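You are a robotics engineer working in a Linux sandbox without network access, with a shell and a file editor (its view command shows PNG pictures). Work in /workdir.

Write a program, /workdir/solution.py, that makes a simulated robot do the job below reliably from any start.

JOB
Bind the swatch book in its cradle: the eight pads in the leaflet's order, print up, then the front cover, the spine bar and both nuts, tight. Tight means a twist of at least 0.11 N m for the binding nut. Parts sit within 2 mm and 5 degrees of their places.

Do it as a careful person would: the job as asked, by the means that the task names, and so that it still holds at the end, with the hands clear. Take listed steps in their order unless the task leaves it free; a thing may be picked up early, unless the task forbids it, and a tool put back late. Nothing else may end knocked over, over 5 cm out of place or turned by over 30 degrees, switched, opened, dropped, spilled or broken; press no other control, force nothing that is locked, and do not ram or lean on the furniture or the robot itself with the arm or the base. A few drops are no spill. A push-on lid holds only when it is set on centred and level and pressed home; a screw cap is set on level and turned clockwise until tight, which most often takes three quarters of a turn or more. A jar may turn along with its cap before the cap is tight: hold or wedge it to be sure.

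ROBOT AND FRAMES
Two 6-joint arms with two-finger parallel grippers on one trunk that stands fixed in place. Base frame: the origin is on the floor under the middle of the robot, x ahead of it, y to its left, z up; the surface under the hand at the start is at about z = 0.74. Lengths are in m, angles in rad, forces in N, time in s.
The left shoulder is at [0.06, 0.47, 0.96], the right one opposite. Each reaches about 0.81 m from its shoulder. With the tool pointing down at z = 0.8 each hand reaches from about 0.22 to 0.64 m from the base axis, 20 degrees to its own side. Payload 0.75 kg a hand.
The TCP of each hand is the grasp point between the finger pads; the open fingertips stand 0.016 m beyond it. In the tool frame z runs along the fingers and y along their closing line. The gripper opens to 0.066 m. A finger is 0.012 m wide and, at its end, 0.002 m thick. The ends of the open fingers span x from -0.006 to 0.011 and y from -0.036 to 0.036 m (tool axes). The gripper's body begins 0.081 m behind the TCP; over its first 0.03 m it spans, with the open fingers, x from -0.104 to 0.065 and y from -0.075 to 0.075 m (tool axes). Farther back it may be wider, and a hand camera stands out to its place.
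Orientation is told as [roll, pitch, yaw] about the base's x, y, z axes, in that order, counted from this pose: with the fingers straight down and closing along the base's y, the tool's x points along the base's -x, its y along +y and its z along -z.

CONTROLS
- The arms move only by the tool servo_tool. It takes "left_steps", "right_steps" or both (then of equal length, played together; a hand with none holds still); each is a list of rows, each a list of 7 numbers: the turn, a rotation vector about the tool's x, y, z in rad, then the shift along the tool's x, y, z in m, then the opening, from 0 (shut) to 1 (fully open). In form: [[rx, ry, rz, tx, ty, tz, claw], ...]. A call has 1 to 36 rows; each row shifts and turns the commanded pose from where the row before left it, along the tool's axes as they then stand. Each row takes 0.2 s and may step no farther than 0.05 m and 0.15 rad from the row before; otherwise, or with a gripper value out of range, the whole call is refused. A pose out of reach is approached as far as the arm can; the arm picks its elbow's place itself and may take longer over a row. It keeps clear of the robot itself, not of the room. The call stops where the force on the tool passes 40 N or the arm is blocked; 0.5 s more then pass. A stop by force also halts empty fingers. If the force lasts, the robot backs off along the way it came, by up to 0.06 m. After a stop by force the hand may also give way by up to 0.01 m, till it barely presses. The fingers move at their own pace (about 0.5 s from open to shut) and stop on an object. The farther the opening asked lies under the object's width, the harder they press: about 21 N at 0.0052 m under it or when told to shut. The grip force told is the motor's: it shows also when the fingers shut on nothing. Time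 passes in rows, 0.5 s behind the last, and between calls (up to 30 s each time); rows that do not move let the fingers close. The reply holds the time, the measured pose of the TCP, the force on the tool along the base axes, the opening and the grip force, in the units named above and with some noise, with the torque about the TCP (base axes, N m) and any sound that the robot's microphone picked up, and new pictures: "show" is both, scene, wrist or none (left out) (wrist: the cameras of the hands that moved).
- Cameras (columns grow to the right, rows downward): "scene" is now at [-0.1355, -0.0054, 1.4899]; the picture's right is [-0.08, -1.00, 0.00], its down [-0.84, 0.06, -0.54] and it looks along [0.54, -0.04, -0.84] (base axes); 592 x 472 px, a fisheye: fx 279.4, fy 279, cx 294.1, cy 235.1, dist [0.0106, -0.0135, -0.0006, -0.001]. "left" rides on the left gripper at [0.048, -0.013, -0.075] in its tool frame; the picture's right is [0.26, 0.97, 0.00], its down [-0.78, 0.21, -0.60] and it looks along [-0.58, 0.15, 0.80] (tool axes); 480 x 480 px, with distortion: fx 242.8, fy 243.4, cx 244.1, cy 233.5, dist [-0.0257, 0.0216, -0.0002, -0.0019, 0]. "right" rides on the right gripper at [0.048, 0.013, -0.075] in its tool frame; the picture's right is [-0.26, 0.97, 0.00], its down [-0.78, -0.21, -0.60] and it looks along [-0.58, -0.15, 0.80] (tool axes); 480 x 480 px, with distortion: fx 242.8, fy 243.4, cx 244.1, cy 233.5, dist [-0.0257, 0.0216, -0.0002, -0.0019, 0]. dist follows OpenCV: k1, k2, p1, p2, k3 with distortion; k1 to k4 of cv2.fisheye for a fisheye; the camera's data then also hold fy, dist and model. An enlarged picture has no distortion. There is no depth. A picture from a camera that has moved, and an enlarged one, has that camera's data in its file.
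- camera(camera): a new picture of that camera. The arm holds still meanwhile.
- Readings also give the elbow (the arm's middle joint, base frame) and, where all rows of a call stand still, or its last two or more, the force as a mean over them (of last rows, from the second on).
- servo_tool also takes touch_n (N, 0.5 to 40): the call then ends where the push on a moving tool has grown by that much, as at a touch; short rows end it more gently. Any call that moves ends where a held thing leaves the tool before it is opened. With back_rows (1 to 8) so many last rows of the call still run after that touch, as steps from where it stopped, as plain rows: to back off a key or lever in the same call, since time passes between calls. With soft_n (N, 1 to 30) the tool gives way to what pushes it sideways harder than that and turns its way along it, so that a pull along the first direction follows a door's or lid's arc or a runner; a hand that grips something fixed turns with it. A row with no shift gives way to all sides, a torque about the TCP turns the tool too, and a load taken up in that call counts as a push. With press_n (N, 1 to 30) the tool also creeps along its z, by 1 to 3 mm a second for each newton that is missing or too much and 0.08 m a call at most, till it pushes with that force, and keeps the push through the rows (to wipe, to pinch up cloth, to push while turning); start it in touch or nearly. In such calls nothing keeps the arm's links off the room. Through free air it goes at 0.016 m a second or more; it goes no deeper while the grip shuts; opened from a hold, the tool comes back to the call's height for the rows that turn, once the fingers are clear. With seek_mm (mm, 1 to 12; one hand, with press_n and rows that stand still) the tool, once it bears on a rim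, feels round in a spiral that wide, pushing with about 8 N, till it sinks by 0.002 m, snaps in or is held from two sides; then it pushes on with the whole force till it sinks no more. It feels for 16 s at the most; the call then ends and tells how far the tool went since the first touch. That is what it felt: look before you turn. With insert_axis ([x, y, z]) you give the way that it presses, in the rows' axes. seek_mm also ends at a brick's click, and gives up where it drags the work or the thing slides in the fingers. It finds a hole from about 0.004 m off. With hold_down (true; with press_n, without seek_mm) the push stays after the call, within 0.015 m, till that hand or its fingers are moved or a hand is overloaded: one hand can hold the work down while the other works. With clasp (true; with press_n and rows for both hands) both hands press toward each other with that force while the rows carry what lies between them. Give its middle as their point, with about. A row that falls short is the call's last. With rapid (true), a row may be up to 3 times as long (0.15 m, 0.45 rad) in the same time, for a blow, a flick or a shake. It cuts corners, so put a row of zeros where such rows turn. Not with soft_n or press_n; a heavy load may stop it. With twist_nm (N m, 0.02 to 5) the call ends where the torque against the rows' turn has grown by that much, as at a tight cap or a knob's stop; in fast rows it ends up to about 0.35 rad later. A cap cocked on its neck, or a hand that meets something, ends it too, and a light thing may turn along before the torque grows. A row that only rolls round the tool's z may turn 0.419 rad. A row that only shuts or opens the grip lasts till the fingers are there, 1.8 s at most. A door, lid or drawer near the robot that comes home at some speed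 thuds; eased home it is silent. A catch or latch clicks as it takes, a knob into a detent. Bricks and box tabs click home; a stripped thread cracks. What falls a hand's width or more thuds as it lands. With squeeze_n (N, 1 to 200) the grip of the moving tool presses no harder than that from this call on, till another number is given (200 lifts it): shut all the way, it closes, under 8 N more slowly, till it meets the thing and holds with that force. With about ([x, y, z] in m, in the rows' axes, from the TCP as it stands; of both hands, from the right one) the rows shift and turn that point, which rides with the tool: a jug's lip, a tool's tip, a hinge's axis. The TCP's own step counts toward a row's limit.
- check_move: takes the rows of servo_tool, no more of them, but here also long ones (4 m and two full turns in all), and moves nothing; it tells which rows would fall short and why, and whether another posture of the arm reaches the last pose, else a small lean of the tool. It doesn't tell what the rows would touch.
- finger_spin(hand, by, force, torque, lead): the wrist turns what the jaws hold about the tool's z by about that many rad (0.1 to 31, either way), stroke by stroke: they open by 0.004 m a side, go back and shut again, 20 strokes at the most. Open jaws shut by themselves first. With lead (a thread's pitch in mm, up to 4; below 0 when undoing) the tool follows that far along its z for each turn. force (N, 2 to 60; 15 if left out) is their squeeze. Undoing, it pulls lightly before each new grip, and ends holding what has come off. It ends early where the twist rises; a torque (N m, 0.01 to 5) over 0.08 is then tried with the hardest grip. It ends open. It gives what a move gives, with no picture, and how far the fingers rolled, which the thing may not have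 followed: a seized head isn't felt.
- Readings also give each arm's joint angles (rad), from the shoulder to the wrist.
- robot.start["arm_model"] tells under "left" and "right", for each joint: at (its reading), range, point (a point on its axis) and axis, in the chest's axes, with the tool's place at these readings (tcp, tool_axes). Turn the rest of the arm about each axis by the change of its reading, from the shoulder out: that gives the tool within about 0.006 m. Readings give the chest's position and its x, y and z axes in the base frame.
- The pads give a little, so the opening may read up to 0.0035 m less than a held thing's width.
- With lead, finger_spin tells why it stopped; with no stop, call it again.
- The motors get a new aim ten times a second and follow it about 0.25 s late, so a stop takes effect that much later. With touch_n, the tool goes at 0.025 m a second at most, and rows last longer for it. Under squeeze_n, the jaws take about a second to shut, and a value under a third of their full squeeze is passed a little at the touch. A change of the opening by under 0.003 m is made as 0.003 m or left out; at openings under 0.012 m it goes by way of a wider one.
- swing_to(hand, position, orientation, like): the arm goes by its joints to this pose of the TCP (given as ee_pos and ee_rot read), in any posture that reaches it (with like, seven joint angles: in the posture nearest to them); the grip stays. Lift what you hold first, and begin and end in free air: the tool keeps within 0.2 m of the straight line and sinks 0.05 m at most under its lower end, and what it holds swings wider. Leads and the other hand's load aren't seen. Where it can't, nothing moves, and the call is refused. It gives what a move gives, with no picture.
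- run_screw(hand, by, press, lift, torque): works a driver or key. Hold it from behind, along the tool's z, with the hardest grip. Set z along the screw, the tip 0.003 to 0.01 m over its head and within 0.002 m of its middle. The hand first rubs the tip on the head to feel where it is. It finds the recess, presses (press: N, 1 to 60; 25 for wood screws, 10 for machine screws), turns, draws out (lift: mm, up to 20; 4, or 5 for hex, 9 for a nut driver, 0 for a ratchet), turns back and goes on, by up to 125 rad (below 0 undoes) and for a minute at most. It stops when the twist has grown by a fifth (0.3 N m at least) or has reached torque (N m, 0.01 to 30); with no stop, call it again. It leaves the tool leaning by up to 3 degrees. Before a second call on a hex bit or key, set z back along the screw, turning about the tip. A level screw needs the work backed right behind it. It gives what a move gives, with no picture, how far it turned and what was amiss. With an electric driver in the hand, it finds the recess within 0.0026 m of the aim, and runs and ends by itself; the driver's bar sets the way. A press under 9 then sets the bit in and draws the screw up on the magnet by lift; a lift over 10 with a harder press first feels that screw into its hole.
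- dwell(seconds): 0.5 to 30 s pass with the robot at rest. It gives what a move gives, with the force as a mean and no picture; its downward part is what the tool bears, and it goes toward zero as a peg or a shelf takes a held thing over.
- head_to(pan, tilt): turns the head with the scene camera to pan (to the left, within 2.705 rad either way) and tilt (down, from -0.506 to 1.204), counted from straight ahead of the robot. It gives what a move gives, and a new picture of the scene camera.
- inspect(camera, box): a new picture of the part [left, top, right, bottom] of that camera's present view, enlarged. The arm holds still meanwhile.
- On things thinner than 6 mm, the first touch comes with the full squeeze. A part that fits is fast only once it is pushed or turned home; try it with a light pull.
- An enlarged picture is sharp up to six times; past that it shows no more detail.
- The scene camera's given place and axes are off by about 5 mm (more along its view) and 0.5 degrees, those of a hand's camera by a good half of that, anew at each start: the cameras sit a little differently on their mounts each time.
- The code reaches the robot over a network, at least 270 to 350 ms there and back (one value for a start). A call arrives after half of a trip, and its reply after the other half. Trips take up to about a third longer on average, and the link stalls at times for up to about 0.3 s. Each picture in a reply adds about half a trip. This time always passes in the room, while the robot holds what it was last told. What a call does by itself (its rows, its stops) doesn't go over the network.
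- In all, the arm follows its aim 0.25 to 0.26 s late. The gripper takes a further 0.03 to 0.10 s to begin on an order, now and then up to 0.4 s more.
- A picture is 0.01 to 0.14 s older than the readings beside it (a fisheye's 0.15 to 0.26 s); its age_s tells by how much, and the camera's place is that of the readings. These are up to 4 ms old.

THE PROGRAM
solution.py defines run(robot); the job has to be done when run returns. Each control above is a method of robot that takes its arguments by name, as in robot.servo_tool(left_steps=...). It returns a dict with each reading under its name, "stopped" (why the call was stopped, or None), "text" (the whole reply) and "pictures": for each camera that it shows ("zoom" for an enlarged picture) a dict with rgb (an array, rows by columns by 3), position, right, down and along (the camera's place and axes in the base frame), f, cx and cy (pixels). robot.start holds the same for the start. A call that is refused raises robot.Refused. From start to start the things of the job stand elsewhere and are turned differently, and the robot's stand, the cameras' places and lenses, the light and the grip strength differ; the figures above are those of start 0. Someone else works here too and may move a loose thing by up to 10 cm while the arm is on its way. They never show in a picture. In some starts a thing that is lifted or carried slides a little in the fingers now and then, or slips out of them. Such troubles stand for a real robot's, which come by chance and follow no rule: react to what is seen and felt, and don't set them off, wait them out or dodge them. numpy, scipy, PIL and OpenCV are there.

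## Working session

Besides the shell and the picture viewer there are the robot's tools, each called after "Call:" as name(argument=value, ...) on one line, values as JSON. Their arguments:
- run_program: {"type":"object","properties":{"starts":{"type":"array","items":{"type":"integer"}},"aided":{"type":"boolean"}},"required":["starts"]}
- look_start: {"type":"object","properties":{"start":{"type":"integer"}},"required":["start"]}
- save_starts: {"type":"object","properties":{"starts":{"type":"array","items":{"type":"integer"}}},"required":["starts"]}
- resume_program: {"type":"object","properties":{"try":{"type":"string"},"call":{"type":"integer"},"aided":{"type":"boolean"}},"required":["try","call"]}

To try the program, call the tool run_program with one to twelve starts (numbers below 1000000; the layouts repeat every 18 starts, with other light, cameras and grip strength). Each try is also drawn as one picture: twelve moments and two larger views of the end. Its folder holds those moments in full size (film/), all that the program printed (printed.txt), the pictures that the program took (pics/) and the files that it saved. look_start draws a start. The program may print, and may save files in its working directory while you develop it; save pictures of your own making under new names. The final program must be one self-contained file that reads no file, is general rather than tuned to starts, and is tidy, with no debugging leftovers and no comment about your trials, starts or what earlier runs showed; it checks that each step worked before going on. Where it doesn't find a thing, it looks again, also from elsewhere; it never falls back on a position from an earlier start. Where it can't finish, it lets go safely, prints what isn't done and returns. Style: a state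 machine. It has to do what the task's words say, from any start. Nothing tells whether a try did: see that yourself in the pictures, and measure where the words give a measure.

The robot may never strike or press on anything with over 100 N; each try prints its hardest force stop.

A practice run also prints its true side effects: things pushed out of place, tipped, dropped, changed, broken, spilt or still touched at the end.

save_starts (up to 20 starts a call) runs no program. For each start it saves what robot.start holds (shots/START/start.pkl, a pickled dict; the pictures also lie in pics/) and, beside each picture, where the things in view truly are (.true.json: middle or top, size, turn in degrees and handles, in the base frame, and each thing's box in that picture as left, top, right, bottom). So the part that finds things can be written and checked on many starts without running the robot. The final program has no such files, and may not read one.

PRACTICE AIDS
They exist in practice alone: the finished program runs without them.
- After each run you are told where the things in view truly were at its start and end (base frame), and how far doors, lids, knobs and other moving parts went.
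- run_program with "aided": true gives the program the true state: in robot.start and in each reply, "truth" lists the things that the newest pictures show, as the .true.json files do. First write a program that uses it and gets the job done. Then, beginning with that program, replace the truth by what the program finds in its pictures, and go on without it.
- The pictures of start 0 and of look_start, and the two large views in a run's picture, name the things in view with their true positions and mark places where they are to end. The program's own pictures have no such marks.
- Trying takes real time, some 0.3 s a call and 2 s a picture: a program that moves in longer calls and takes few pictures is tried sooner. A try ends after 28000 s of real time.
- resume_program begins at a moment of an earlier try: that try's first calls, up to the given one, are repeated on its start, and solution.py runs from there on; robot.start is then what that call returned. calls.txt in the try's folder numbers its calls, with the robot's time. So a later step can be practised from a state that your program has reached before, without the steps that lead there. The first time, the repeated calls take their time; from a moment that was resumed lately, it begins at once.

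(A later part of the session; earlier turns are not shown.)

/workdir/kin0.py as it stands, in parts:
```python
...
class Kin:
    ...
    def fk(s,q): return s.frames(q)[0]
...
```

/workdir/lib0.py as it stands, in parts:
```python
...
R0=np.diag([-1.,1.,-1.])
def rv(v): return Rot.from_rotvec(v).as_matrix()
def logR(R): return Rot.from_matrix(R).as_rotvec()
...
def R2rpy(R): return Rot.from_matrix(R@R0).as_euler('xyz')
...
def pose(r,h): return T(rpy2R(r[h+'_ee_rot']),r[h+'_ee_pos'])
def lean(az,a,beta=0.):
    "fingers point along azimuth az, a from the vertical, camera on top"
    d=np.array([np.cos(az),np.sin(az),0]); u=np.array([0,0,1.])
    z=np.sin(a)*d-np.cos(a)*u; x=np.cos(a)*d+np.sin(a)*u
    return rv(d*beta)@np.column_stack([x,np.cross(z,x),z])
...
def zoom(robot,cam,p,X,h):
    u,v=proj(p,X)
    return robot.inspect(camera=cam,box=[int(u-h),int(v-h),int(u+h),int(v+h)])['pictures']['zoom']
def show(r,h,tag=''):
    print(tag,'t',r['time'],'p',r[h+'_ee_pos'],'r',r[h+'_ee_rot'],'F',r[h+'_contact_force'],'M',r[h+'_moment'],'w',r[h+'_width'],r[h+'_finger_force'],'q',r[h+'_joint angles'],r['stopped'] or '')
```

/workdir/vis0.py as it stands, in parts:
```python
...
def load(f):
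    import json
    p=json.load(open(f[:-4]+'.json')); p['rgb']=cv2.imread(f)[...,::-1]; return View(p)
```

```bash
cd /workdir; cat > an5.py <<'EOF'
exec(open('lib0.py').read()); exec(open('kin0.py').read())
np.set_printoptions(precision=1,floatmode='fixed',sign=' ')
D=pickle.load(open(f'runs/006_start9/log.pkl','rb')); log=D['log']
for h in ('right',):
    K=Kin(D['start'],h); B=K.fk(log[-1]['qc'][h])
    for k,l in enumerate(log):
        if not(k<84 or 165<k<200 or k>216): continue
        C=K.fk(l['qc'][h]); E=pose(l['r'],h)
        print(k,l['tag'],'c',(C-B)[:3,3]*1e3,logR(C[:3,:3]@B[:3,:3].T)*1e3,'a',(E-B)[:3,3]*1e3,logR(E[:3,:3]@B[:3,:3].T)*1e3,'F',np.array(l['r'][h+'_contact_force']),np.array(l['r'][h+'_moment'])*10)
EOF
python3 an5.py | tr -s ' '
```

```text
0 0 c [-0.3 0.5 -0.0] [-0.0 -0.0 1.0] a [-4.2 -3.5 -9.9] [-11.0 15.8 5.4] F [-5.8 -3.5 0.6] [-0.7 1.6 1.8]
1 0 c [-0.6 1.0 0.0] [ 0.0 0.0 2.0] a [-4.2 -3.0 -9.9] [-11.0 15.8 5.4] F [-5.9 -3.8 0.3] [-0.9 1.2 1.2]
2 0 c [-0.9 1.5 -0.0] [ 0.0 0.0 3.0] a [-4.5 -1.9 -9.6] [-11.9 17.5 3.6] F [-10.6 -3.9 0.4] [-0.8 1.2 1.4]
3 0 c [-1.2 2.1 -0.0] [-0.0 -0.0 4.0] a [-4.4 -1.6 -9.5] [-11.9 17.4 4.5] F [-9.8 -4.1 0.5] [-0.7 1.4 0.8]
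4 0 c [-1.5 2.6 -0.0] [ 0.0 0.0 5.0] a [-4.2 -0.6 -9.7] [-11.9 15.8 3.4] F [-6.0 -2.0 1.8] [-0.7 1.5 1.5]
5 0 c [-1.8 3.1 -0.0] [-0.0 0.0 6.0] a [-3.9 -0.1 -9.7] [-11.9 14.1 2.3] F [-3.2 -1.4 1.8] [-0.7 1.5 1.5]
6 0 c [-2.1 3.6 0.0] [ 0.0 0.0 7.0] a [-3.9 -0.1 -9.8] [-11.9 14.1 2.3] F [-3.3 -2.0 1.2] [-1.1 1.2 1.2]
7 0 c [-2.4 4.1 -0.0] [-0.0 0.0 8.0] a [ -4.5 1.0 -10.0] [-10.0 14.9 4.9] F [ 1.0 -0.6 1.5] [-0.7 1.6 1.7]
8 0 c [-2.7 4.6 -0.0] [ 0.0 0.0 9.0] a [ -4.6 1.2 -10.1] [-10.0 14.9 4.9] F [ 0.4 -0.3 1.0] [-0.6 1.3 1.4]
9 0 c [-3.0 5.1 -0.0] [-0.0 0.0 10.0] a [ -5.5 1.3 -10.2] [-10.0 17.4 7.6] F [-11.6 -4.5 0.2] [-0.5 -2.1 -1.2]
10 0 c [-2.7 4.6 -0.0] [ 0.0 0.0 9.0] a [ -5.4 1.4 -10.1] [-10.0 17.4 7.6] F [-11.1 -3.4 -0.2] [-0.5 -2.2 -1.0]
11 0 c [-2.4 4.1 -0.0] [-0.0 0.0 8.0] a [ -5.4 1.5 -10.0] [-10.0 17.4 10.6] F [-10.7 -4.2 0.5] [-0.2 -1.9 -1.2]
12 0 c [-2.1 3.6 0.0] [ 0.0 0.0 7.0] a [-5.5 1.5 -9.9] [-10.0 19.1 11.7] F [-11.5 -4.0 0.6] [-0.4 -2.2 -0.9]
13 0 c [-1.8 3.1 -0.0] [-0.0 0.0 6.0] a [ -5.0 1.1 -10.3] [-13.9 21.6 2.3] F [-8.6 -3.9 0.1] [ 0.3 0.5 0.0]
14 0 c [-1.5 2.6 -0.0] [ 0.0 0.0 5.0] a [ -4.8 1.1 -10.3] [-13.9 21.6 2.3] F [-4.1 -2.9 0.5] [ 0.4 1.0 0.5]
15 0 c [-1.2 2.1 -0.0] [-0.0 -0.0 4.0] a [ -4.8 1.1 -10.3] [-13.9 21.6 4.3] F [-6.1 -1.6 0.6] [ 0.3 0.8 -0.1]
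16 0 c [-0.9 1.5 -0.0] [ 0.0 0.0 3.0] a [ -4.7 1.1 -10.4] [-13.9 20.0 5.2] F [-3.7 -1.5 1.0] [-0.2 0.7 0.0]
17 0 c [-0.6 1.0 0.0] [ 0.0 0.0 2.0] a [-3.8 1.0 -9.6] [-11.9 19.1 6.7] F [-12.6 -3.9 0.8] [ 0.8 -1.7 -0.9]
18 0 c [-0.3 0.5 -0.0] [-0.0 -0.0 1.0] a [-3.6 0.8 -9.6] [-11.9 17.5 3.6] F [-9.5 -3.6 0.8] [ 0.9 -1.3 -0.8]
19 0 c [ 0.0 0.0 0.0] [ 0.0 0.0 0.0] a [-3.4 0.6 -9.7] [-11.9 17.5 3.6] F [-8.0 -2.8 0.0] [ 0.6 -1.4 -1.1]
20 0 c [-0.3 0.5 -0.0] [-0.0 -0.0 1.0] a [-3.3 0.6 -9.7] [-11.9 17.5 3.6] F [-8.2 -2.2 0.6] [ 0.9 -0.9 -0.9]
21 0 c [-0.6 1.0 0.0] [ 0.0 0.0 2.0] a [-3.5 0.9 -9.6] [-11.9 17.5 3.6] F [-1.7 -0.2 0.9] [ 0.5 -0.9 -0.8]
22 0 c [-0.9 1.5 -0.0] [ 0.0 0.0 3.0] a [-3.6 0.8 -9.7] [-12.9 19.1 3.7] F [-0.5 -0.4 1.2] [ 0.4 -0.2 -0.3]
23 0 c [-1.2 2.1 -0.0] [-0.0 -0.0 4.0] a [-3.6 0.8 -9.8] [-12.9 19.1 3.7] F [-1.1 -1.3 1.4] [ 0.4 -0.2 0.2]
24 0 c [-1.5 2.6 -0.0] [ 0.0 0.0 5.0] a [-3.6 0.8 -9.9] [-12.9 19.1 3.7] F [-1.5 -0.6 1.4] [ 0.1 0.5 0.4]
25 b c [ 0.0 0.0 0.0] [ 0.0 0.0 0.0] a [ -3.5 0.5 -10.1] [-12.9 19.1 3.7] F [-0.1 -0.1 1.2] [ 0.5 -0.4 -0.7]
26 1 c [-0.2 -0.1 -1.2] [-0.7 1.9 -0.0] a [ -3.2 0.3 -10.2] [-12.9 19.1 5.7] F [-0.5 0.6 0.7] [ 0.1 0.8 0.2]
27 1 c [-0.3 -0.1 -2.3] [-1.4 3.8 0.0] a [ -3.3 0.3 -10.4] [-14.0 17.5 6.5] F [ 1.7 0.6 2.3] [-0.4 1.6 0.8]
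28 1 c [-0.5 -0.2 -3.5] [-2.0 5.6 -0.0] a [ -2.9 0.2 -10.6] [-14.0 15.8 7.4] F [ 2.7 1.2 2.2] [-0.7 1.7 0.8]
29 1 c [-0.6 -0.2 -4.7] [-2.7 7.5 -0.0] a [ -3.4 0.0 -12.3] [-13.9 20.0 5.2] F [-5.7 -1.8 1.5] [-0.6 -1.1 0.0]
30 1 c [-0.8 -0.3 -5.9] [-3.4 9.4 -0.0] a [ -3.8 -0.2 -12.9] [-11.9 22.4 2.9] F [ 4.6 0.7 2.3] [-1.0 1.5 0.9]
31 1 c [-0.9 -0.3 -7.0] [-4.1 11.3 -0.0] a [ -4.6 -0.4 -15.5] [-13.8 25.0 2.6] F [ 3.5 1.5 0.8] [-1.1 1.9 1.2]
32 1 c [-1.1 -0.4 -8.2] [-4.8 13.2 -0.0] a [ -4.4 -0.4 -15.7] [-11.8 23.3 2.5] F [ 3.2 0.4 2.0] [-1.1 1.5 1.4]
33 1 c [-1.3 -0.5 -9.4] [-5.5 15.0 -0.0] a [ -4.4 -0.4 -16.0] [-11.8 23.3 2.5] F [ 2.8 1.2 2.3] [-0.7 1.7 1.3]
34 1 c [ -1.4 -0.5 -10.5] [-6.1 16.9 0.0] a [ -5.6 -1.0 -18.6] [-16.7 31.7 4.0] F [-3.3 -0.4 2.2] [ 0.0 -0.2 0.0]
35 1 c [ -1.6 -0.6 -11.7] [-6.8 18.8 -0.0] a [ -5.5 -1.1 -19.8] [-18.7 33.4 3.1] F [-7.1 -2.8 1.9] [ 0.3 0.8 0.2]
36 1 c [ -1.8 -0.6 -12.9] [-7.5 20.7 -0.0] a [ -5.3 -1.1 -20.0] [-18.8 30.9 5.4] F [ 3.3 1.6 2.2] [-0.2 1.7 1.4]
37 1 c [ -2.0 -0.7 -14.1] [-8.2 22.6 -0.0] a [ -6.2 -1.6 -22.0] [-18.6 35.1 2.2] F [-1.1 -0.7 1.5] [-0.4 -1.4 -0.5]
38 1 c [ -2.1 -0.8 -15.2] [-8.9 24.4 -0.0] a [ -6.4 -1.6 -22.1] [-18.6 35.9 -0.3] F [-3.7 -1.1 2.4] [-0.5 -0.9 -0.4]
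39 1 c [ -2.3 -0.8 -16.4] [-9.6 26.3 -0.0] a [ -6.5 -1.1 -22.5] [-16.5 37.6 -1.1] F [-0.2 -0.8 2.3] [-0.9 1.2 1.2]
40 1 c [ -2.5 -0.9 -17.6] [-10.2 28.2 -0.0] a [ -6.5 -1.1 -22.7] [-16.5 37.6 0.9] F [ 0.0 0.4 1.7] [-1.1 1.7 1.1]
41 1 c [ -2.7 -1.0 -18.7] [-10.9 30.1 -0.0] a [ -7.6 -2.0 -27.5] [-21.3 46.9 2.9] F [-10.7 -3.9 1.4] [ 0.9 -2.1 -1.2]
42 1 c [ -2.9 -1.0 -19.9] [-11.6 32.0 -0.0] a [ -7.5 -2.0 -27.5] [-21.4 45.2 1.8] F [-6.2 -2.1 1.3] [ 0.2 0.1 -0.3]
43 1 c [ -3.1 -1.1 -21.1] [-12.3 33.8 0.0] a [ -7.7 -2.2 -27.9] [-23.3 46.9 2.9] F [-6.1 -1.9 1.5] [ 0.2 0.7 0.0]
44 1 c [ -3.3 -1.2 -22.2] [-13.0 35.7 -0.0] a [ -7.6 -2.3 -28.2] [-23.4 46.9 4.9] F [-5.2 -1.0 1.6] [ 0.2 1.0 0.6]
45 1 c [ -3.4 -1.3 -23.4] [-13.7 37.6 -0.0] a [ -8.3 -2.5 -32.2] [-25.2 55.3 8.4] F [-11.4 -3.1 0.6] [-0.2 -1.9 -1.0]
46 1 c [ -3.6 -1.3 -24.6] [-14.3 39.5 -0.0] a [ -8.2 -2.4 -32.2] [-23.2 55.3 7.4] F [-3.0 -1.2 1.4] [-0.7 0.0 0.2]
47 1 c [ -3.8 -1.4 -25.7] [-15.0 41.4 -0.0] a [ -7.7 -2.3 -32.5] [-25.1 54.5 4.8] F [ 0.2 0.4 0.8] [-0.2 1.6 1.2]
48 1 c [ -3.6 -1.3 -24.6] [-14.3 39.5 -0.0] a [ -7.7 -2.4 -32.7] [-25.1 55.3 5.4] F [ 1.9 2.2 2.1] [ 0.3 1.8 0.9]
49 1 c [ -3.4 -1.3 -23.4] [-13.7 37.6 -0.0] a [ -7.7 -2.7 -33.0] [-26.9 57.2 0.4] F [-6.6 -2.5 0.6] [ 1.2 -1.3 -0.4]
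50 1 c [ -3.3 -1.2 -22.2] [-13.0 35.7 -0.0] a [ -7.6 -2.1 -32.6] [-23.2 53.6 5.3] F [ 4.2 2.0 1.7] [-1.0 1.9 1.4]
51 1 c [ -3.1 -1.1 -21.1] [-12.3 33.8 0.0] a [ -7.6 -2.1 -32.7] [-21.2 53.6 4.4] F [ 0.5 0.4 0.1] [-0.4 -0.2 0.1]
52 1 c [ -2.9 -1.0 -19.9] [-11.6 32.0 -0.0] a [ -7.6 -2.1 -32.7] [-21.2 53.6 4.4] F [ 0.3 0.3 -0.3] [-0.2 -0.6 0.0]
53 1 c [ -2.7 -1.0 -18.7] [-10.9 30.1 -0.0] a [ -7.6 -2.1 -32.7] [-21.1 55.2 3.5] F [-0.6 1.0 -0.9] [-0.1 -1.3 -0.3]
54 1 c [ -2.5 -0.9 -17.6] [-10.2 28.2 -0.0] a [ -7.7 -2.2 -32.7] [-21.1 55.2 3.5] F [ 6.4 2.5 -1.1] [ 0.1 -1.5 -0.5]
55 1 c [ -2.3 -0.8 -16.4] [-9.6 26.3 -0.0] a [ -7.7 -2.8 -33.9] [-23.1 55.3 3.4] F [11.0 2.9 -0.9] [ 0.2 2.1 0.9]
56 1 c [ -2.1 -0.8 -15.2] [-8.9 24.4 -0.0] a [ -7.8 -3.0 -33.9] [-25.1 55.4 3.4] F [ 5.3 2.6 -2.1] [ 0.3 0.2 -0.3]
57 1 c [ -2.0 -0.7 -14.1] [-8.2 22.6 -0.0] a [ -7.8 -3.1 -33.8] [-25.1 54.5 2.8] F [ 4.5 2.2 -2.0] [ 0.6 -0.1 -0.4]
58 1 c [ -1.8 -0.6 -12.9] [-7.5 20.7 -0.0] a [ -7.8 -3.1 -33.6] [-25.1 55.4 3.4] F [ 3.7 1.3 -2.0] [ 0.2 -1.7 -1.2]
59 1 c [ -1.6 -0.6 -11.7] [-6.8 18.8 -0.0] a [ -8.7 -3.1 -33.1] [-25.1 57.0 6.5] F [ 7.4 2.9 -2.6] [-0.7 1.0 0.8]
60 1 c [ -1.4 -0.5 -10.5] [-6.1 16.9 0.0] a [ -8.6 -2.8 -32.7] [-23.2 55.3 7.4] F [ 3.5 1.6 -2.6] [-0.5 0.4 0.1]
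61 1 c [-1.3 -0.5 -9.4] [-5.5 15.0 -0.0] a [ -7.9 -2.9 -33.1] [-23.1 52.8 1.8] F [13.1 4.8 -3.0] [ 0.2 1.4 1.0]
62 1 c [-1.1 -0.4 -8.2] [-4.8 13.2 -0.0] a [ -7.9 -3.1 -33.0] [-25.1 54.5 2.8] F [ 7.9 3.1 -3.8] [ 0.4 0.3 -0.3]
63 1 c [-0.9 -0.3 -7.0] [-4.1 11.3 -0.0] a [ -7.9 -3.3 -32.8] [-26.0 54.6 -2.2] F [ 6.8 3.0 -3.5] [ 1.0 -0.8 -0.9]
64 1 c [-0.8 -0.3 -5.9] [-3.4 9.4 -0.0] a [ -7.5 -2.8 -29.5] [-21.3 48.5 3.0] F [14.2 4.9 -2.3] [-1.1 1.6 1.2]
65 1 c [-0.6 -0.2 -4.7] [-2.7 7.5 -0.0] a [ -7.6 -2.8 -29.3] [-21.3 46.9 -0.1] F [ 8.9 3.6 -3.4] [-0.6 -0.6 0.0]
66 1 c [-0.5 -0.2 -3.5] [-2.0 5.6 -0.0] a [ -7.6 -2.8 -29.0] [-20.3 46.9 0.9] F [ 8.8 2.3 -4.8] [-0.3 -0.7 -0.1]
67 1 c [-0.3 -0.1 -2.3] [-1.4 3.8 0.0] a [ -7.7 -2.6 -28.6] [-20.3 46.9 0.9] F [ 6.4 3.4 -3.2] [-0.1 -2.0 -0.6]
68 1 c [-0.2 -0.1 -1.2] [-0.7 1.9 -0.0] a [ -7.7 -2.9 -26.7] [-21.2 48.6 1.0] F [ 9.4 2.8 -2.4] [ 0.2 2.0 0.8]
69 1 c [ 0.0 0.0 0.0] [ 0.0 0.0 0.0] a [ -7.6 -3.0 -26.4] [-21.3 46.9 -0.1] F [ 4.8 2.7 -3.6] [ 0.5 1.2 0.4]
70 1 c [-0.2 -0.1 -1.2] [-0.7 1.9 -0.0] a [ -7.4 -3.0 -25.9] [-21.3 46.9 1.9] F [ 4.6 1.6 -2.8] [ 0.5 1.3 0.8]
71 1 c [-0.3 -0.1 -2.3] [-1.4 3.8 0.0] a [ -6.9 -2.8 -25.5] [-21.3 44.4 0.2] F [13.2 3.3 -2.6] [-0.1 1.9 1.1]
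72 1 c [-0.5 -0.2 -3.5] [-2.0 5.6 -0.0] a [ -7.0 -3.1 -26.3] [-22.5 41.1 1.0] F [12.0 4.3 -1.6] [-0.4 1.8 1.5]
73 1 c [-0.6 -0.2 -4.7] [-2.7 7.5 -0.0] a [ -7.5 -2.9 -25.9] [-20.4 42.7 0.2] F [ 8.1 3.1 -1.7] [-0.5 -0.3 0.1]
74 1 c [-0.8 -0.3 -5.9] [-3.4 9.4 -0.0] a [ -7.4 -2.7 -25.8] [-20.4 42.7 0.2] F [ 5.7 1.8 -0.8] [-0.9 -0.1 0.1]
75 1 c [-0.9 -0.3 -7.0] [-4.1 11.3 -0.0] a [ -7.4 -2.7 -25.6] [-20.4 42.7 2.2] F [ 4.6 2.5 -0.5] [-1.1 0.5 0.8]
76 1 c [-1.1 -0.4 -8.2] [-4.8 13.2 -0.0] a [ -8.1 -2.9 -26.6] [-18.5 42.6 4.2] F [11.5 3.5 -2.1] [-0.8 1.4 1.4]
77 1 c [-1.3 -0.5 -9.4] [-5.5 15.0 -0.0] a [ -8.1 -2.9 -26.7] [-18.5 40.9 3.1] F [ 6.2 2.9 -0.6] [-0.7 1.7 1.5]
78 1 c [ -1.4 -0.5 -10.5] [-6.1 16.9 0.0] a [ -8.6 -3.8 -27.7] [-23.3 45.3 0.8] F [-3.3 -1.3 -2.0] [ 0.8 -1.6 -1.2]
79 1 c [ -1.6 -0.6 -11.7] [-6.8 18.8 -0.0] a [ -8.6 -3.8 -27.5] [-23.4 45.3 1.8] F [-3.0 -0.6 -1.3] [ 0.7 -1.5 -1.1]
80 1 c [ -1.8 -0.6 -12.9] [-7.5 20.7 -0.0] a [ -9.1 -3.6 -27.2] [-22.3 46.9 1.9] F [-4.7 -2.4 -0.8] [-0.5 -1.0 -0.2]
81 b c [ 0.0 0.0 0.0] [ 0.0 0.0 0.0] a [ -9.0 -2.9 -26.3] [-19.4 45.1 5.8] F [ 0.7 -0.3 -4.3] [ 0.2 -1.3 -0.8]
82 2 c [-0.5 -0.2 -0.7] [-0.7 1.9 0.0] a [ -8.7 -2.9 -25.8] [-18.5 43.4 4.8] F [ 5.8 2.8 -2.9] [-0.6 1.0 1.0]
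83 2 c [-0.9 -0.3 -1.3] [-1.4 3.8 0.0] a [ -8.5 -2.5 -25.3] [-18.5 40.9 4.1] F [13.3 4.7 -3.3] [-1.0 1.5 1.4]
166 4 c [-0.9 -0.1 -0.1] [-0.6 3.7 2.5] a [ -6.2 -1.3 -12.6] [-9.9 23.2 3.5] F [ 6.8 2.2 1.2] [-0.3 1.1 1.2]
167 4 c [-1.2 -0.1 -0.1] [-0.8 4.9 3.4] a [ -6.7 -2.1 -13.1] [-12.8 27.5 1.3] F [ 0.7 0.8 -1.3] [ 0.8 -1.9 -1.5]
168 4 c [-1.5 -0.2 -0.1] [-1.0 6.1 4.2] a [ -6.9 -2.2 -13.0] [-14.8 27.5 1.2] F [-3.3 -0.9 -1.0] [ 0.7 -2.0 -1.2]
169 4 c [-1.8 -0.2 -0.1] [-1.2 7.4 5.0] a [ -6.9 -2.2 -13.0] [-14.8 27.5 1.2] F [ 2.2 1.1 -0.9] [ 0.2 -0.7 -0.7]
170 4 c [-2.1 -0.2 -0.2] [-1.4 8.6 5.9] a [ -7.0 -2.2 -13.0] [-14.8 27.5 1.2] F [ 2.3 1.1 0.8] [ 0.4 -0.3 -0.4]
171 4 c [-2.4 -0.3 -0.2] [-1.6 9.8 6.7] a [ -7.5 -2.3 -13.8] [-14.7 30.8 3.5] F [ 7.9 2.8 0.4] [-0.2 0.7 0.2]
172 4 c [-2.7 -0.3 -0.2] [-1.8 11.0 7.6] a [ -9.0 -2.3 -13.8] [-13.8 31.6 10.0] F [-3.2 -1.2 -0.3] [-0.5 -2.1 -1.2]
173 4 c [-3.0 -0.3 -0.2] [-2.0 12.3 8.4] a [ -9.0 -2.1 -13.6] [-12.9 30.7 12.5] F [ 6.0 2.2 0.9] [-0.8 0.6 0.1]
174 4 c [-2.7 -0.3 -0.2] [-1.8 11.0 7.6] a [ -9.1 -2.1 -13.7] [-12.9 30.7 12.5] F [ 5.3 1.5 0.0] [-0.6 0.1 0.7]
175 4 c [-2.4 -0.3 -0.2] [-1.6 9.8 6.7] a [ -9.1 -2.2 -13.7] [-12.9 30.7 12.5] F [-2.3 -0.4 -1.4] [-0.4 -1.1 -0.3]
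176 4 c [-2.1 -0.2 -0.2] [-1.4 8.6 5.9] a [ -9.1 -2.1 -13.6] [-12.9 30.7 12.5] F [-1.8 0.1 0.3] [-0.3 -0.8 -0.4]
177 4 c [-1.8 -0.2 -0.1] [-1.2 7.4 5.0] a [ -8.9 -1.9 -12.7] [-13.8 33.2 12.2] F [-5.2 -2.0 -0.5] [ 0.2 -0.4 0.0]
178 4 c [-1.5 -0.2 -0.1] [-1.0 6.1 4.2] a [ -8.7 -2.3 -12.9] [-14.7 34.9 9.3] F [-0.8 -0.6 -1.1] [ 0.7 1.9 0.9]
179 4 c [-1.2 -0.1 -0.1] [-0.8 4.9 3.4] a [ -8.7 -2.3 -12.9] [-14.7 34.9 9.3] F [-0.4 -0.2 0.0] [ 0.4 1.8 0.7]
180 4 c [-0.9 -0.1 -0.1] [-0.6 3.7 2.5] a [ -8.4 -2.4 -12.7] [-14.7 33.3 6.1] F [-8.1 -3.8 0.0] [ 0.8 -0.2 -0.1]
181 4 c [-0.6 -0.1 -0.0] [-0.4 2.5 1.7] a [ -8.2 -2.3 -12.5] [-14.8 31.6 7.0] F [-8.0 -2.9 0.3] [ 0.6 -0.1 -0.3]
182 4 c [-0.3 -0.0 -0.0] [-0.2 1.2 0.8] a [ -6.3 -2.2 -13.5] [-15.8 25.0 -0.5] F [ 8.5 3.0 -0.3] [ 0.1 2.3 0.9]
183 4 c [ 0.0 0.0 0.0] [ 0.0 0.0 0.0] a [ -6.4 -2.3 -13.6] [-15.8 25.0 -0.5] F [ 0.9 0.9 0.1] [ 0.6 0.4 0.1]
184 4 c [-0.3 -0.0 -0.0] [-0.2 1.2 0.8] a [ -6.4 -2.3 -13.6] [-15.8 25.0 -0.5] F [ 0.4 0.9 -0.5] [ 0.6 0.5 0.3]
185 4 c [-0.6 -0.1 -0.0] [-0.4 2.5 1.7] a [ -6.4 -2.0 -13.3] [-13.8 25.0 -0.4] F [-2.2 -0.8 -0.3] [-0.4 -1.9 -0.8]
186 4 c [-0.9 -0.1 -0.1] [-0.6 3.7 2.5] a [ -6.5 -1.8 -13.1] [-13.8 25.0 -0.4] F [ 6.0 2.9 0.6] [-0.9 0.8 0.9]
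187 4 c [-1.2 -0.1 -0.1] [-0.8 4.9 3.4] a [ -6.6 -1.8 -13.2] [-13.8 25.0 -0.4] F [ 6.2 1.6 -0.1] [-1.0 0.3 0.3]
188 4 c [-1.5 -0.2 -0.1] [-1.0 6.1 4.2] a [ -6.6 -1.8 -13.3] [-13.8 26.7 0.7] F [ 5.0 1.3 0.3] [-0.7 0.2 0.3]
189 b c [ 0.0 0.0 0.0] [ 0.0 0.0 0.0] a [ -6.7 -1.8 -13.3] [-13.8 26.7 0.7] F [-1.5 -1.1 -0.7] [-0.2 -0.5 -0.2]
190 5 c [-0.0 -0.0 -0.0] [-0.0 0.8 -1.2] a [ -6.6 -1.8 -13.2] [-11.8 25.8 0.1] F [-8.4 -4.0 -0.7] [-0.2 -1.5 -1.1]
191 5 c [-0.0 -0.0 -0.0] [-0.0 1.7 -2.5] a [ -6.5 -1.7 -13.0] [-11.8 24.1 0.0] F [-8.7 -2.7 -0.9] [ 0.0 -1.6 -1.1]
192 5 c [-0.0 -0.0 -0.0] [-0.0 2.5 -3.7] a [ -6.4 -1.7 -12.9] [-11.8 24.1 0.0] F [-7.5 -3.6 -0.5] [-0.3 -1.6 -1.4]
193 5 c [-0.0 -0.0 -0.0] [-0.0 3.4 -4.9] a [ -6.3 -1.6 -12.8] [-11.8 24.1 0.0] F [-2.4 0.1 -0.9] [-0.1 -1.9 -0.9]
194 5 c [-0.0 -0.0 -0.0] [-0.0 4.2 -6.2] a [ -6.3 -1.6 -12.7] [-11.8 24.1 0.0] F [-3.2 -0.5 -1.0] [ 0.3 -1.8 -0.8]
195 5 c [-0.0 -0.0 -0.0] [-0.0 5.1 -7.4] a [ -6.2 -1.6 -12.6] [-11.8 24.1 0.0] F [-3.0 -1.2 -0.3] [ 0.2 -1.3 -0.8]
196 5 c [-0.0 -0.0 -0.0] [-0.0 5.9 -8.7] a [ -6.3 -1.7 -12.6] [-11.6 29.1 -4.6] F [-5.7 -2.6 -0.7] [-0.3 -2.1 -0.9]
197 5 c [-0.0 -0.0 -0.0] [-0.0 6.8 -9.9] a [ -6.3 -1.7 -12.5] [-11.6 29.1 -4.6] F [-4.7 -1.6 -0.1] [-0.5 -1.9 -1.5]
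198 5 c [-0.0 -0.0 -0.0] [ -0.0 7.6 -11.1] a [ -6.2 -1.7 -12.4] [-11.6 29.1 -4.6] F [-4.5 -2.0 -0.4] [-0.5 -1.8 -1.0]
199 5 c [-0.0 -0.0 -0.0] [ -0.0 8.5 -12.4] a [ -6.3 -2.0 -12.1] [-11.6 29.1 -4.6] F [-4.8 -0.9 -1.0] [-0.2 -2.2 -0.6]
217 dith c [ 0.0 0.0 0.0] [ 0.0 0.0 0.0] a [ -9.0 -0.5 -20.4] [-14.7 34.9 9.3] F [ 6.3 1.7 -1.3] [-1.5 1.4 1.2]
218 off c [ 7.3 -5.8 20.1] [ 29.1 -3.5 -29.8] a [-2.0 -8.3 -7.8] [ 0.9 37.1 -23.8] F [ 0.8 1.1 -2.7] [-0.4 -2.2 -1.3]
219 dith c [ 0.0 0.0 0.0] [ 0.0 0.0 0.0] a [ -7.4 -0.8 -12.7] [-11.9 23.2 8.5] F [-7.1 -1.6 -1.0] [-0.5 -2.4 -0.9]
220 off c [-16.9 10.3 -16.2] [ 0.7 71.8 9.2] a [-18.8 9.4 -20.3] [-8.6 70.6 7.5] F [ 0.9 1.2 1.5] [-0.7 -2.1 -0.8]
221 dith c [ 0.0 0.0 0.0] [ 0.0 0.0 0.0] a [ -7.0 -1.4 -18.3] [-16.7 30.0 2.9] F [-2.5 -0.7 -2.0] [ 0.8 -1.8 -1.3]
222 off c [-7.6 13.8 -3.4] [ 15.6 11.6 42.5] a [-12.7 9.7 -12.5] [ 3.7 28.9 39.6] F [-10.5 -4.5 0.8] [-0.4 -1.9 -1.3]
223 dith c [ 0.0 0.0 0.0] [ 0.0 0.0 0.0] a [ -7.8 -3.1 -18.9] [-16.7 31.7 -0.0] F [ 0.7 0.0 -2.0] [ 0.6 -1.4 -1.0]
224 off c [ -4.1 -16.0 -20.3] [-34.2 58.9 -20.1] a [ -7.8 -16.7 -25.0] [-38.5 56.3 -18.0] F [ 1.0 0.4 2.1] [ 1.2 -1.5 -1.1]
225 dith c [ 0.0 0.0 0.0] [ 0.0 0.0 0.0] a [ -7.8 -1.8 -16.3] [-13.8 29.1 5.4] F [ 3.8 1.6 -0.4] [-0.9 0.0 0.1]
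226 off c [ 3.0 15.9 21.0] [ 35.6 -35.2 -12.6] a [-6.0 10.3 -8.7] [ 11.2 15.5 -10.4] F [ 1.4 0.0 -4.2] [-0.6 1.6 1.4]
227 dith c [ 0.0 0.0 0.0] [ 0.0 0.0 0.0] a [ -7.7 -1.4 -15.2] [-14.8 25.0 3.6] F [-2.1 -0.4 -1.2] [ 0.9 -1.9 -1.7]
228 off c [ 16.2 -11.0 16.9] [ -2.8 -71.9 -9.7] a [ 6.9 -14.4 -9.3] [-21.9 -19.2 -6.0] F [ 0.1 1.3 -3.1] [ 0.2 1.5 0.4]
229 dith c [ 0.0 0.0 0.0] [ 0.0 0.0 0.0] a [ -6.9 -2.7 -15.8] [-14.9 23.3 5.4] F [-0.8 0.1 -2.1] [ 1.1 -1.6 -1.3]
230 off c [ 7.3 -5.8 20.1] [ 29.1 -3.5 -29.8] a [ -2.4 -10.3 -7.3] [ 8.1 38.5 -29.5] F [ 0.7 0.7 -3.2] [-0.2 -1.6 -0.8]
231 dith c [ 0.0 0.0 0.0] [ 0.0 0.0 0.0] a [ -5.0 -4.4 -13.2] [-13.9 19.2 -1.3] F [ 3.7 1.2 0.6] [ 0.0 0.7 0.0]
232 off c [ 3.8 -15.2 -19.9] [-29.0 25.9 -42.0] a [ -1.4 -17.2 -23.6] [-30.0 35.1 -33.6] F [ 2.3 0.4 3.1] [ 1.1 2.2 0.9]
233 dith c [ 0.0 0.0 0.0] [ 0.0 0.0 0.0] a [ -7.8 -4.3 -17.4] [-16.7 29.2 0.3] F [-5.6 -2.3 -1.1] [ 0.5 -0.5 -0.6]
234 off c [-7.6 13.8 -3.4] [ 14.9 34.4 9.7] a [-14.0 9.6 -12.0] [-2.5 44.6 9.2] F [-11.0 -4.1 0.8] [-0.5 -2.1 -1.0]
235 dith c [ 0.0 0.0 0.0] [ 0.0 0.0 0.0] a [ -6.7 -3.0 -17.6] [-13.8 26.6 3.7] F [ 2.1 0.4 -1.5] [-0.1 -2.1 -0.7]
236 off c [-15.9 4.2 -20.3] [-34.2 36.2 53.3] a [-21.7 1.9 -28.1] [-43.4 47.3 50.0] F [-5.2 -2.1 1.2] [ 0.8 -1.6 -1.3]
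237 dith c [ 0.0 0.0 0.0] [ 0.0 0.0 0.0] a [ -8.7 -2.1 -17.8] [-10.8 27.4 2.3] F [ 9.0 2.0 -0.4] [-0.7 0.7 0.8]
238 off c [ -8.9 11.3 -15.9] [ 6.8 16.5 19.5] a [-13.8 8.2 -20.5] [-6.1 23.1 24.5] F [ 1.7 0.2 2.6] [-1.2 1.6 1.4]
239 dith c [ 0.0 0.0 0.0] [ 0.0 0.0 0.0] a [ -6.9 -2.3 -16.0] [-12.8 25.8 3.1] F [ 3.4 1.4 -1.3] [ 0.8 -1.2 -1.3]
240 off c [ 6.3 -8.1 7.5] [ 21.0 1.6 -53.0] a [ -2.0 -11.0 -17.8] [ 0.4 40.5 -41.5] F [12.3 4.2 -3.0] [-0.1 1.7 1.5]
241 dith c [ 0.0 0.0 0.0] [ 0.0 0.0 0.0] a [ -8.5 -3.3 -18.2] [-12.8 27.4 4.3] F [ 1.1 2.0 -2.1] [-0.4 -1.2 -0.6]
242 off c [-5.8 12.5 7.5] [ 20.8 -20.9 19.8] a [-14.2 8.4 -16.0] [ 1.9 13.2 22.8] F [13.2 5.4 -1.9] [-1.2 1.4 1.4]
243 dith c [ 0.0 0.0 0.0] [ 0.0 0.0 0.0] a [ -9.2 -2.9 -13.9] [-12.9 20.8 6.8] F [-9.3 -3.0 -0.7] [ 0.4 -1.7 -0.8]
244 off c [-15.9 4.2 -20.3] [-34.2 36.2 53.3] a [-19.9 1.5 -24.7] [-35.4 38.9 46.6] F [ 1.7 0.0 0.8] [ 0.6 -1.5 -1.6]
245 dith c [ 0.0 0.0 0.0] [ 0.0 0.0 0.0] a [ -9.3 -4.3 -18.3] [-14.7 33.3 5.1] F [-5.5 -2.2 -2.0] [ 0.6 -1.8 -1.1]
246 off c [ 5.4 -12.8 -7.5] [-20.9 21.2 -20.3] a [ -3.0 -17.2 -19.3] [-27.2 37.3 -20.9] F [-9.3 -3.2 -0.7] [ 0.9 -1.6 -1.6]
247 dith c [ 0.0 0.0 0.0] [ 0.0 0.0 0.0] a [ -8.2 -4.1 -19.6] [-14.8 26.7 0.7] F [11.6 3.6 -1.2] [ 0.5 2.3 1.1]
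```

```bash
cd /workdir; cat > e4.py <<'EOF'
def run(robot):
    def sw(h,R,p):
        r=robot.swing_to(hand=h,position=list(p),orientation=R2rpy(R).tolist()); show(r,h); return robot.camera(camera=h)['pictures'][h]
    # fingers at several openings over the plain table
    sw('right',lean(np.pi/2,0.0),[0.40,-0.40,0.93])
    sw('left',lean(-np.pi/2,0.6),[0.44,0.36,0.82])
    for c in (1,.8,.6,.4,.25,0,1):
        r=robot.servo_tool(left_steps=[[0,0,0,0,0,0,c]]*3,right_steps=[[0,0,0,0,0,0,c]]*3,show='wrist'); show(r,'left'); show(r,'right')
    p=sw('right',lean(np.pi/2,0.7),[0.40,-0.31,0.81])
    zoom(robot,'right',p,[0.387,-0.334,0.746],60)
    p=sw('right',R0,[0.33,-0.34,0.80])
    zoom(robot,'right',p,[0.387,-0.334,0.746],60)
    sw('left',lean(-np.pi/2,0.6),[0.44,0.30,0.95])
    # low view along the rest
    p=sw('right',lean(np.pi/2,0.7)@rv([0,0,np.pi]),[0.44,-0.40,0.86]) 
    zoom(robot,'right',p,[0.42,-0.25,0.75],70)
    sw('right',R0,[0.33,-0.34,0.95])
    p=sw('left',rv([0,0,-0.9])@rv([0,-0.45,0])@R0,[0.45,0.10,0.86])
    zoom(robot,'left',p,[0.535,0.04,0.815],45)
    zoom(robot,'left',p,[0.535,-0.06,0.815],45)
    p=sw('left',lean(-np.pi/2,0.6),[0.52,0.04,0.85])
    zoom(robot,'left',p,[0.535,0.04,0.815],45)
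    p=sw('left',lean(-np.pi/2,0.6),[0.40,0.03,0.82])
    zoom(robot,'left',p,[0.397,0.03,0.76],70)
    # the right gripper from the side
    sw('left',R0,[0.22,0.2,1.0])
    p=sw('right',rv([0,0,0.7])@R0,[0.45,-0.05,0.90])
    p=sw('left',rv([0,0,-0.87])@rv([0,-0.95,0])@R0,[0.33,0.10,0.93])
    zoom(robot,'left',p,[0.45,-0.05,0.96],110)
    zoom(robot,'left',p,[0.45,-0.05,0.91],45)
    r=robot.head_to(pan=0,tilt=0.95); p=r['pictures']['scene']
    sw('right',lean(np.pi/2,0.7),[0.45,-0.05,0.90])
    zoom(robot,'scene',p,[0.45,-0.1,0.95],40)
EOF
cat lib0.py kin0.py e4.py > solution.py
```

```text
(no output)
```

Call:
run_program(starts=[9])

```text
start 9: the program ran to its end; ended at 61 s after 46 calls; force stops 0; side effects: swatch back tipped; picture: runs/007_start9/film.png
truly, at the start (base frame, m): purple swatch pad middle [0.49, -0.215, 0.76], turned -98.0 degrees; blue swatch pad middle [0.416, 0.187, 0.76], turned -89.0 degrees; green swatch pad middle [0.584, 0.191, 0.76], turned -89.0 degrees; yellow swatch pad middle [0.324, -0.19, 0.76], turned -98.0 degrees; orange swatch pad middle [0.332, 0.185, 0.76], turned -89.0 degrees; red swatch pad middle [0.573, -0.227, 0.76], turned -98.0 degrees; pink swatch pad middle [0.5, 0.189, 0.76], turned -89.0 degrees; white swatch pad middle [0.407, -0.203, 0.76], turned -98.0 degrees; front cover middle [0.314, 0.007, 0.759], turned -105.0 degrees; spine bar middle [0.397, -0.015, 0.759], turned -105.0 degrees; binding nut middle [0.387, -0.334, 0.746], turned 117.0 degrees; binding nut middle [0.503, -0.373, 0.746], turned 95.0 degrees; cover rest middle [0.353, -0.003, 0.749], turned -105.0 degrees; pad rest middle [0.458, 0.188, 0.749], turned -89.0 degrees; back cover middle [0.518, -0.01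, 0.791], turned -90.0 degrees; pad rest middle [0.449, -0.209, 0.749], turned -98.0 degrees
truly, at the end (base frame, m): purple swatch pad middle [0.49, -0.215, 0.76], turned -98.0 degrees; blue swatch pad middle [0.416, 0.187, 0.76], turned -89.0 degrees; green swatch pad middle [0.584, 0.191, 0.76], turned -89.0 degrees; yellow swatch pad middle [0.324, -0.19, 0.76], turned -98.0 degrees; orange swatch pad middle [0.332, 0.185, 0.76], turned -89.0 degrees; red swatch pad middle [0.573, -0.227, 0.76], turned -98.0 degrees; pink swatch pad middle [0.5, 0.189, 0.76], turned -89.0 degrees; white swatch pad middle [0.407, -0.203, 0.76], turned -98.0 degrees; front cover middle [0.314, 0.007, 0.759], turned -105.0 degrees; spine bar middle [0.397, -0.015, 0.759], turned -105.0 degrees; binding nut middle [0.387, -0.334, 0.746], turned 117.0 degrees; binding nut middle [0.503, -0.373, 0.746], turned 95.0 degrees; back cover middle [0.466, -0.01, 0.763], turned -90.0 degrees; cover rest middle [0.353, -0.003, 0.749], turned -105.0 degrees; pad rest middle [0.449, -0.209, 0.749], turned -98.0 degrees; pad rest middle [0.458, 0.188, 0.749], turned -89.0 degrees
0.915, 1.002] 
 t 16.6 p [0.3983, -0.3998, 0.9266] r [-0.012, -0.005, -1.567] F [-1.5, -0.3, 1.4] M [0.0, -0.04, 0.01] w 0.0 25.7 q [0.204, 0.059, 0.0, 1.958, -0.002, 1.136, 1.772] 
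 t 18.8 p [0.4373, 0.3601, 0.8161] r [0.016, 0.599, 1.578] F [-2.2, 0.1, 2.1] M [0.14, -0.15, 0.02] w 0.0657 0.0 q [-0.007, 0.44, 0.0, 1.981, 0.792, 0.915, 1.007] 
 t 18.8 p [0.3983, -0.4001, 0.9264] r [-0.012, -0.005, -1.567] F [-1.5, 0.0, 0.0] M [0.06, -0.02, 0.01] w 0.066 0.0 q [0.204, 0.059, 0.0, 1.958, -0.002, 1.136, 1.772] 
 t 21.4 p [0.3985, -0.3089, 0.809] r [-0.009, 0.7, -1.565] F [1.9, 0.0, 2.7] M [0.1, 0.12, 0.12] w 0.066 0.0 q [0.094, 0.414, 0.0, 2.136, 1.031, 0.848, 0.845] 
 t 24.7 p [0.3271, -0.3425, 0.7936] r [-0.009, 0.023, -0.007] F [6.1, 1.8, -3.1] M [-0.13, 0.19, -0.04] w 0.066 0.1 q [0.445, 0.234, 0.0, 2.292, 0.003, 0.641, 0.447] 
 t 27.2 p [0.436, 0.301, 0.9346] r [0.045, 0.597, 1.599] F [-0.7, -0.3, -3.9] M [-0.07, -0.15, 0.14] w 0.0657 0.0 q [0.147, 0.213, 0.0, 1.848, 0.674, 1.121, 1.417] 
 t 30.7 p [0.4345, -0.3993, 0.8549] r [0.025, -0.693, 1.553] F [-6.9, 1.3, 0.5] M [-0.21, -0.14, -0.08] w 0.066 0.1 q [-0.148, 0.377, 0.0, 1.962, 0.785, 1.096, -2.19] 
 t 34.8 p [0.3314, -0.3404, 0.9435] r [-0.002, 0.016, 0.002] F [6.0, 3.3, -1.3] M [0.14, -0.13, 0.0] w 0.066 0.0 q [0.443, -0.099, 0.0, 2.086, 0.005, 1.171, 0.438] 
 t 37.7 p [0.4448, 0.1046, 0.8508] r [-0.009, -0.421, -0.89] F [-5.6, 6.1, 2.0] M [0.04, 0.23, -0.01] w 0.0657 0.1 q [0.733, 0.503, 0.0, 1.634, 0.129, 0.595, -0.251] 
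 t 42.0 p [0.5154, 0.0427, 0.839] r [0.016, 0.581, 1.574] F [-10.7, 7.5, 0.9] M [-0.06, -0.21, 0.06] w 0.0657 0.0 q [0.606, 0.902, 0.0, 0.983, 0.581, 0.995, 1.916] 
 t 44.8 p [0.396, 0.0342, 0.8] r [0.035, 0.574, 1.585] F [8.6, -6.7, -5.2] M [0.11, 0.12, -0.15] w 0.0657 0.1 q [0.764, 0.691, 0.0, 1.545, 0.752, 0.646, 1.784] 
 t 47.8 p [0.2215, 0.1981, 0.9937] r [0.011, 0.012, 0.007] F [4.0, -5.6, 0.5] M [-0.23, -0.08, 0.02] w 0.0657 0.1 q [1.031, -0.105, 0.0, 1.916, 0.005, 1.346, 1.037] 
 t 51.1 p [0.4478, -0.0524, 0.8909] r [-0.002, 0.019, 0.696] F [-10.9, -11.8, -2.8] M [0.18, -0.14, -0.05] w 0.066 0.0 q [0.822, 0.911, 0.0, 0.679, 0.0, 1.571, 0.126] 
 t 54.3 p [0.3277, 0.0995, 0.9276] r [-0.012, -0.939, -0.864] F [1.4, -0.9, 2.7] M [0.11, 0.18, -0.04] w 0.0657 0.0 q [0.981, 0.073, 0.0, 2.269, 0.541, -0.159, -0.466] 
 t 60.2 p [0.4466, -0.0518, 0.8788] r [-0.032, 0.668, -1.581] F [8.6, 6.6, -2.6] M [-0.09, 0.09, 0.16] w 0.066 0.1 q [0.644, 0.616, 0.0, 1.421, 0.757, 0.841, 1.77]
```

```bash
cd /workdir; ls runs/007_start9/pics/*.png | xargs -n1 basename | tr '\n' ' '
```

```text
000_left.png 000_right.png 000_scene.png 002_right.png 004_left.png 005_left.png 005_right.png 007_left.png 007_right.png 008_left.png 008_right.png 009_left.png 009_right.png 011_left.png 011_right.png 012_left.png 012_right.png 013_left.png 013_right.png 016_right.png 017_zoom.png 020_right.png 021_zoom.png 023_left.png 026_right.png 027_zoom.png 029_right.png 032_left.png 033_zoom.png 034_zoom.png 036_left.png 037_zoom.png 040_left.png 041_zoom.png 043_left.png 046_right.png 049_left.png 050_zoom.png 051_zoom.png 052_scene.png 054_right.png 055_zoom.png 
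```

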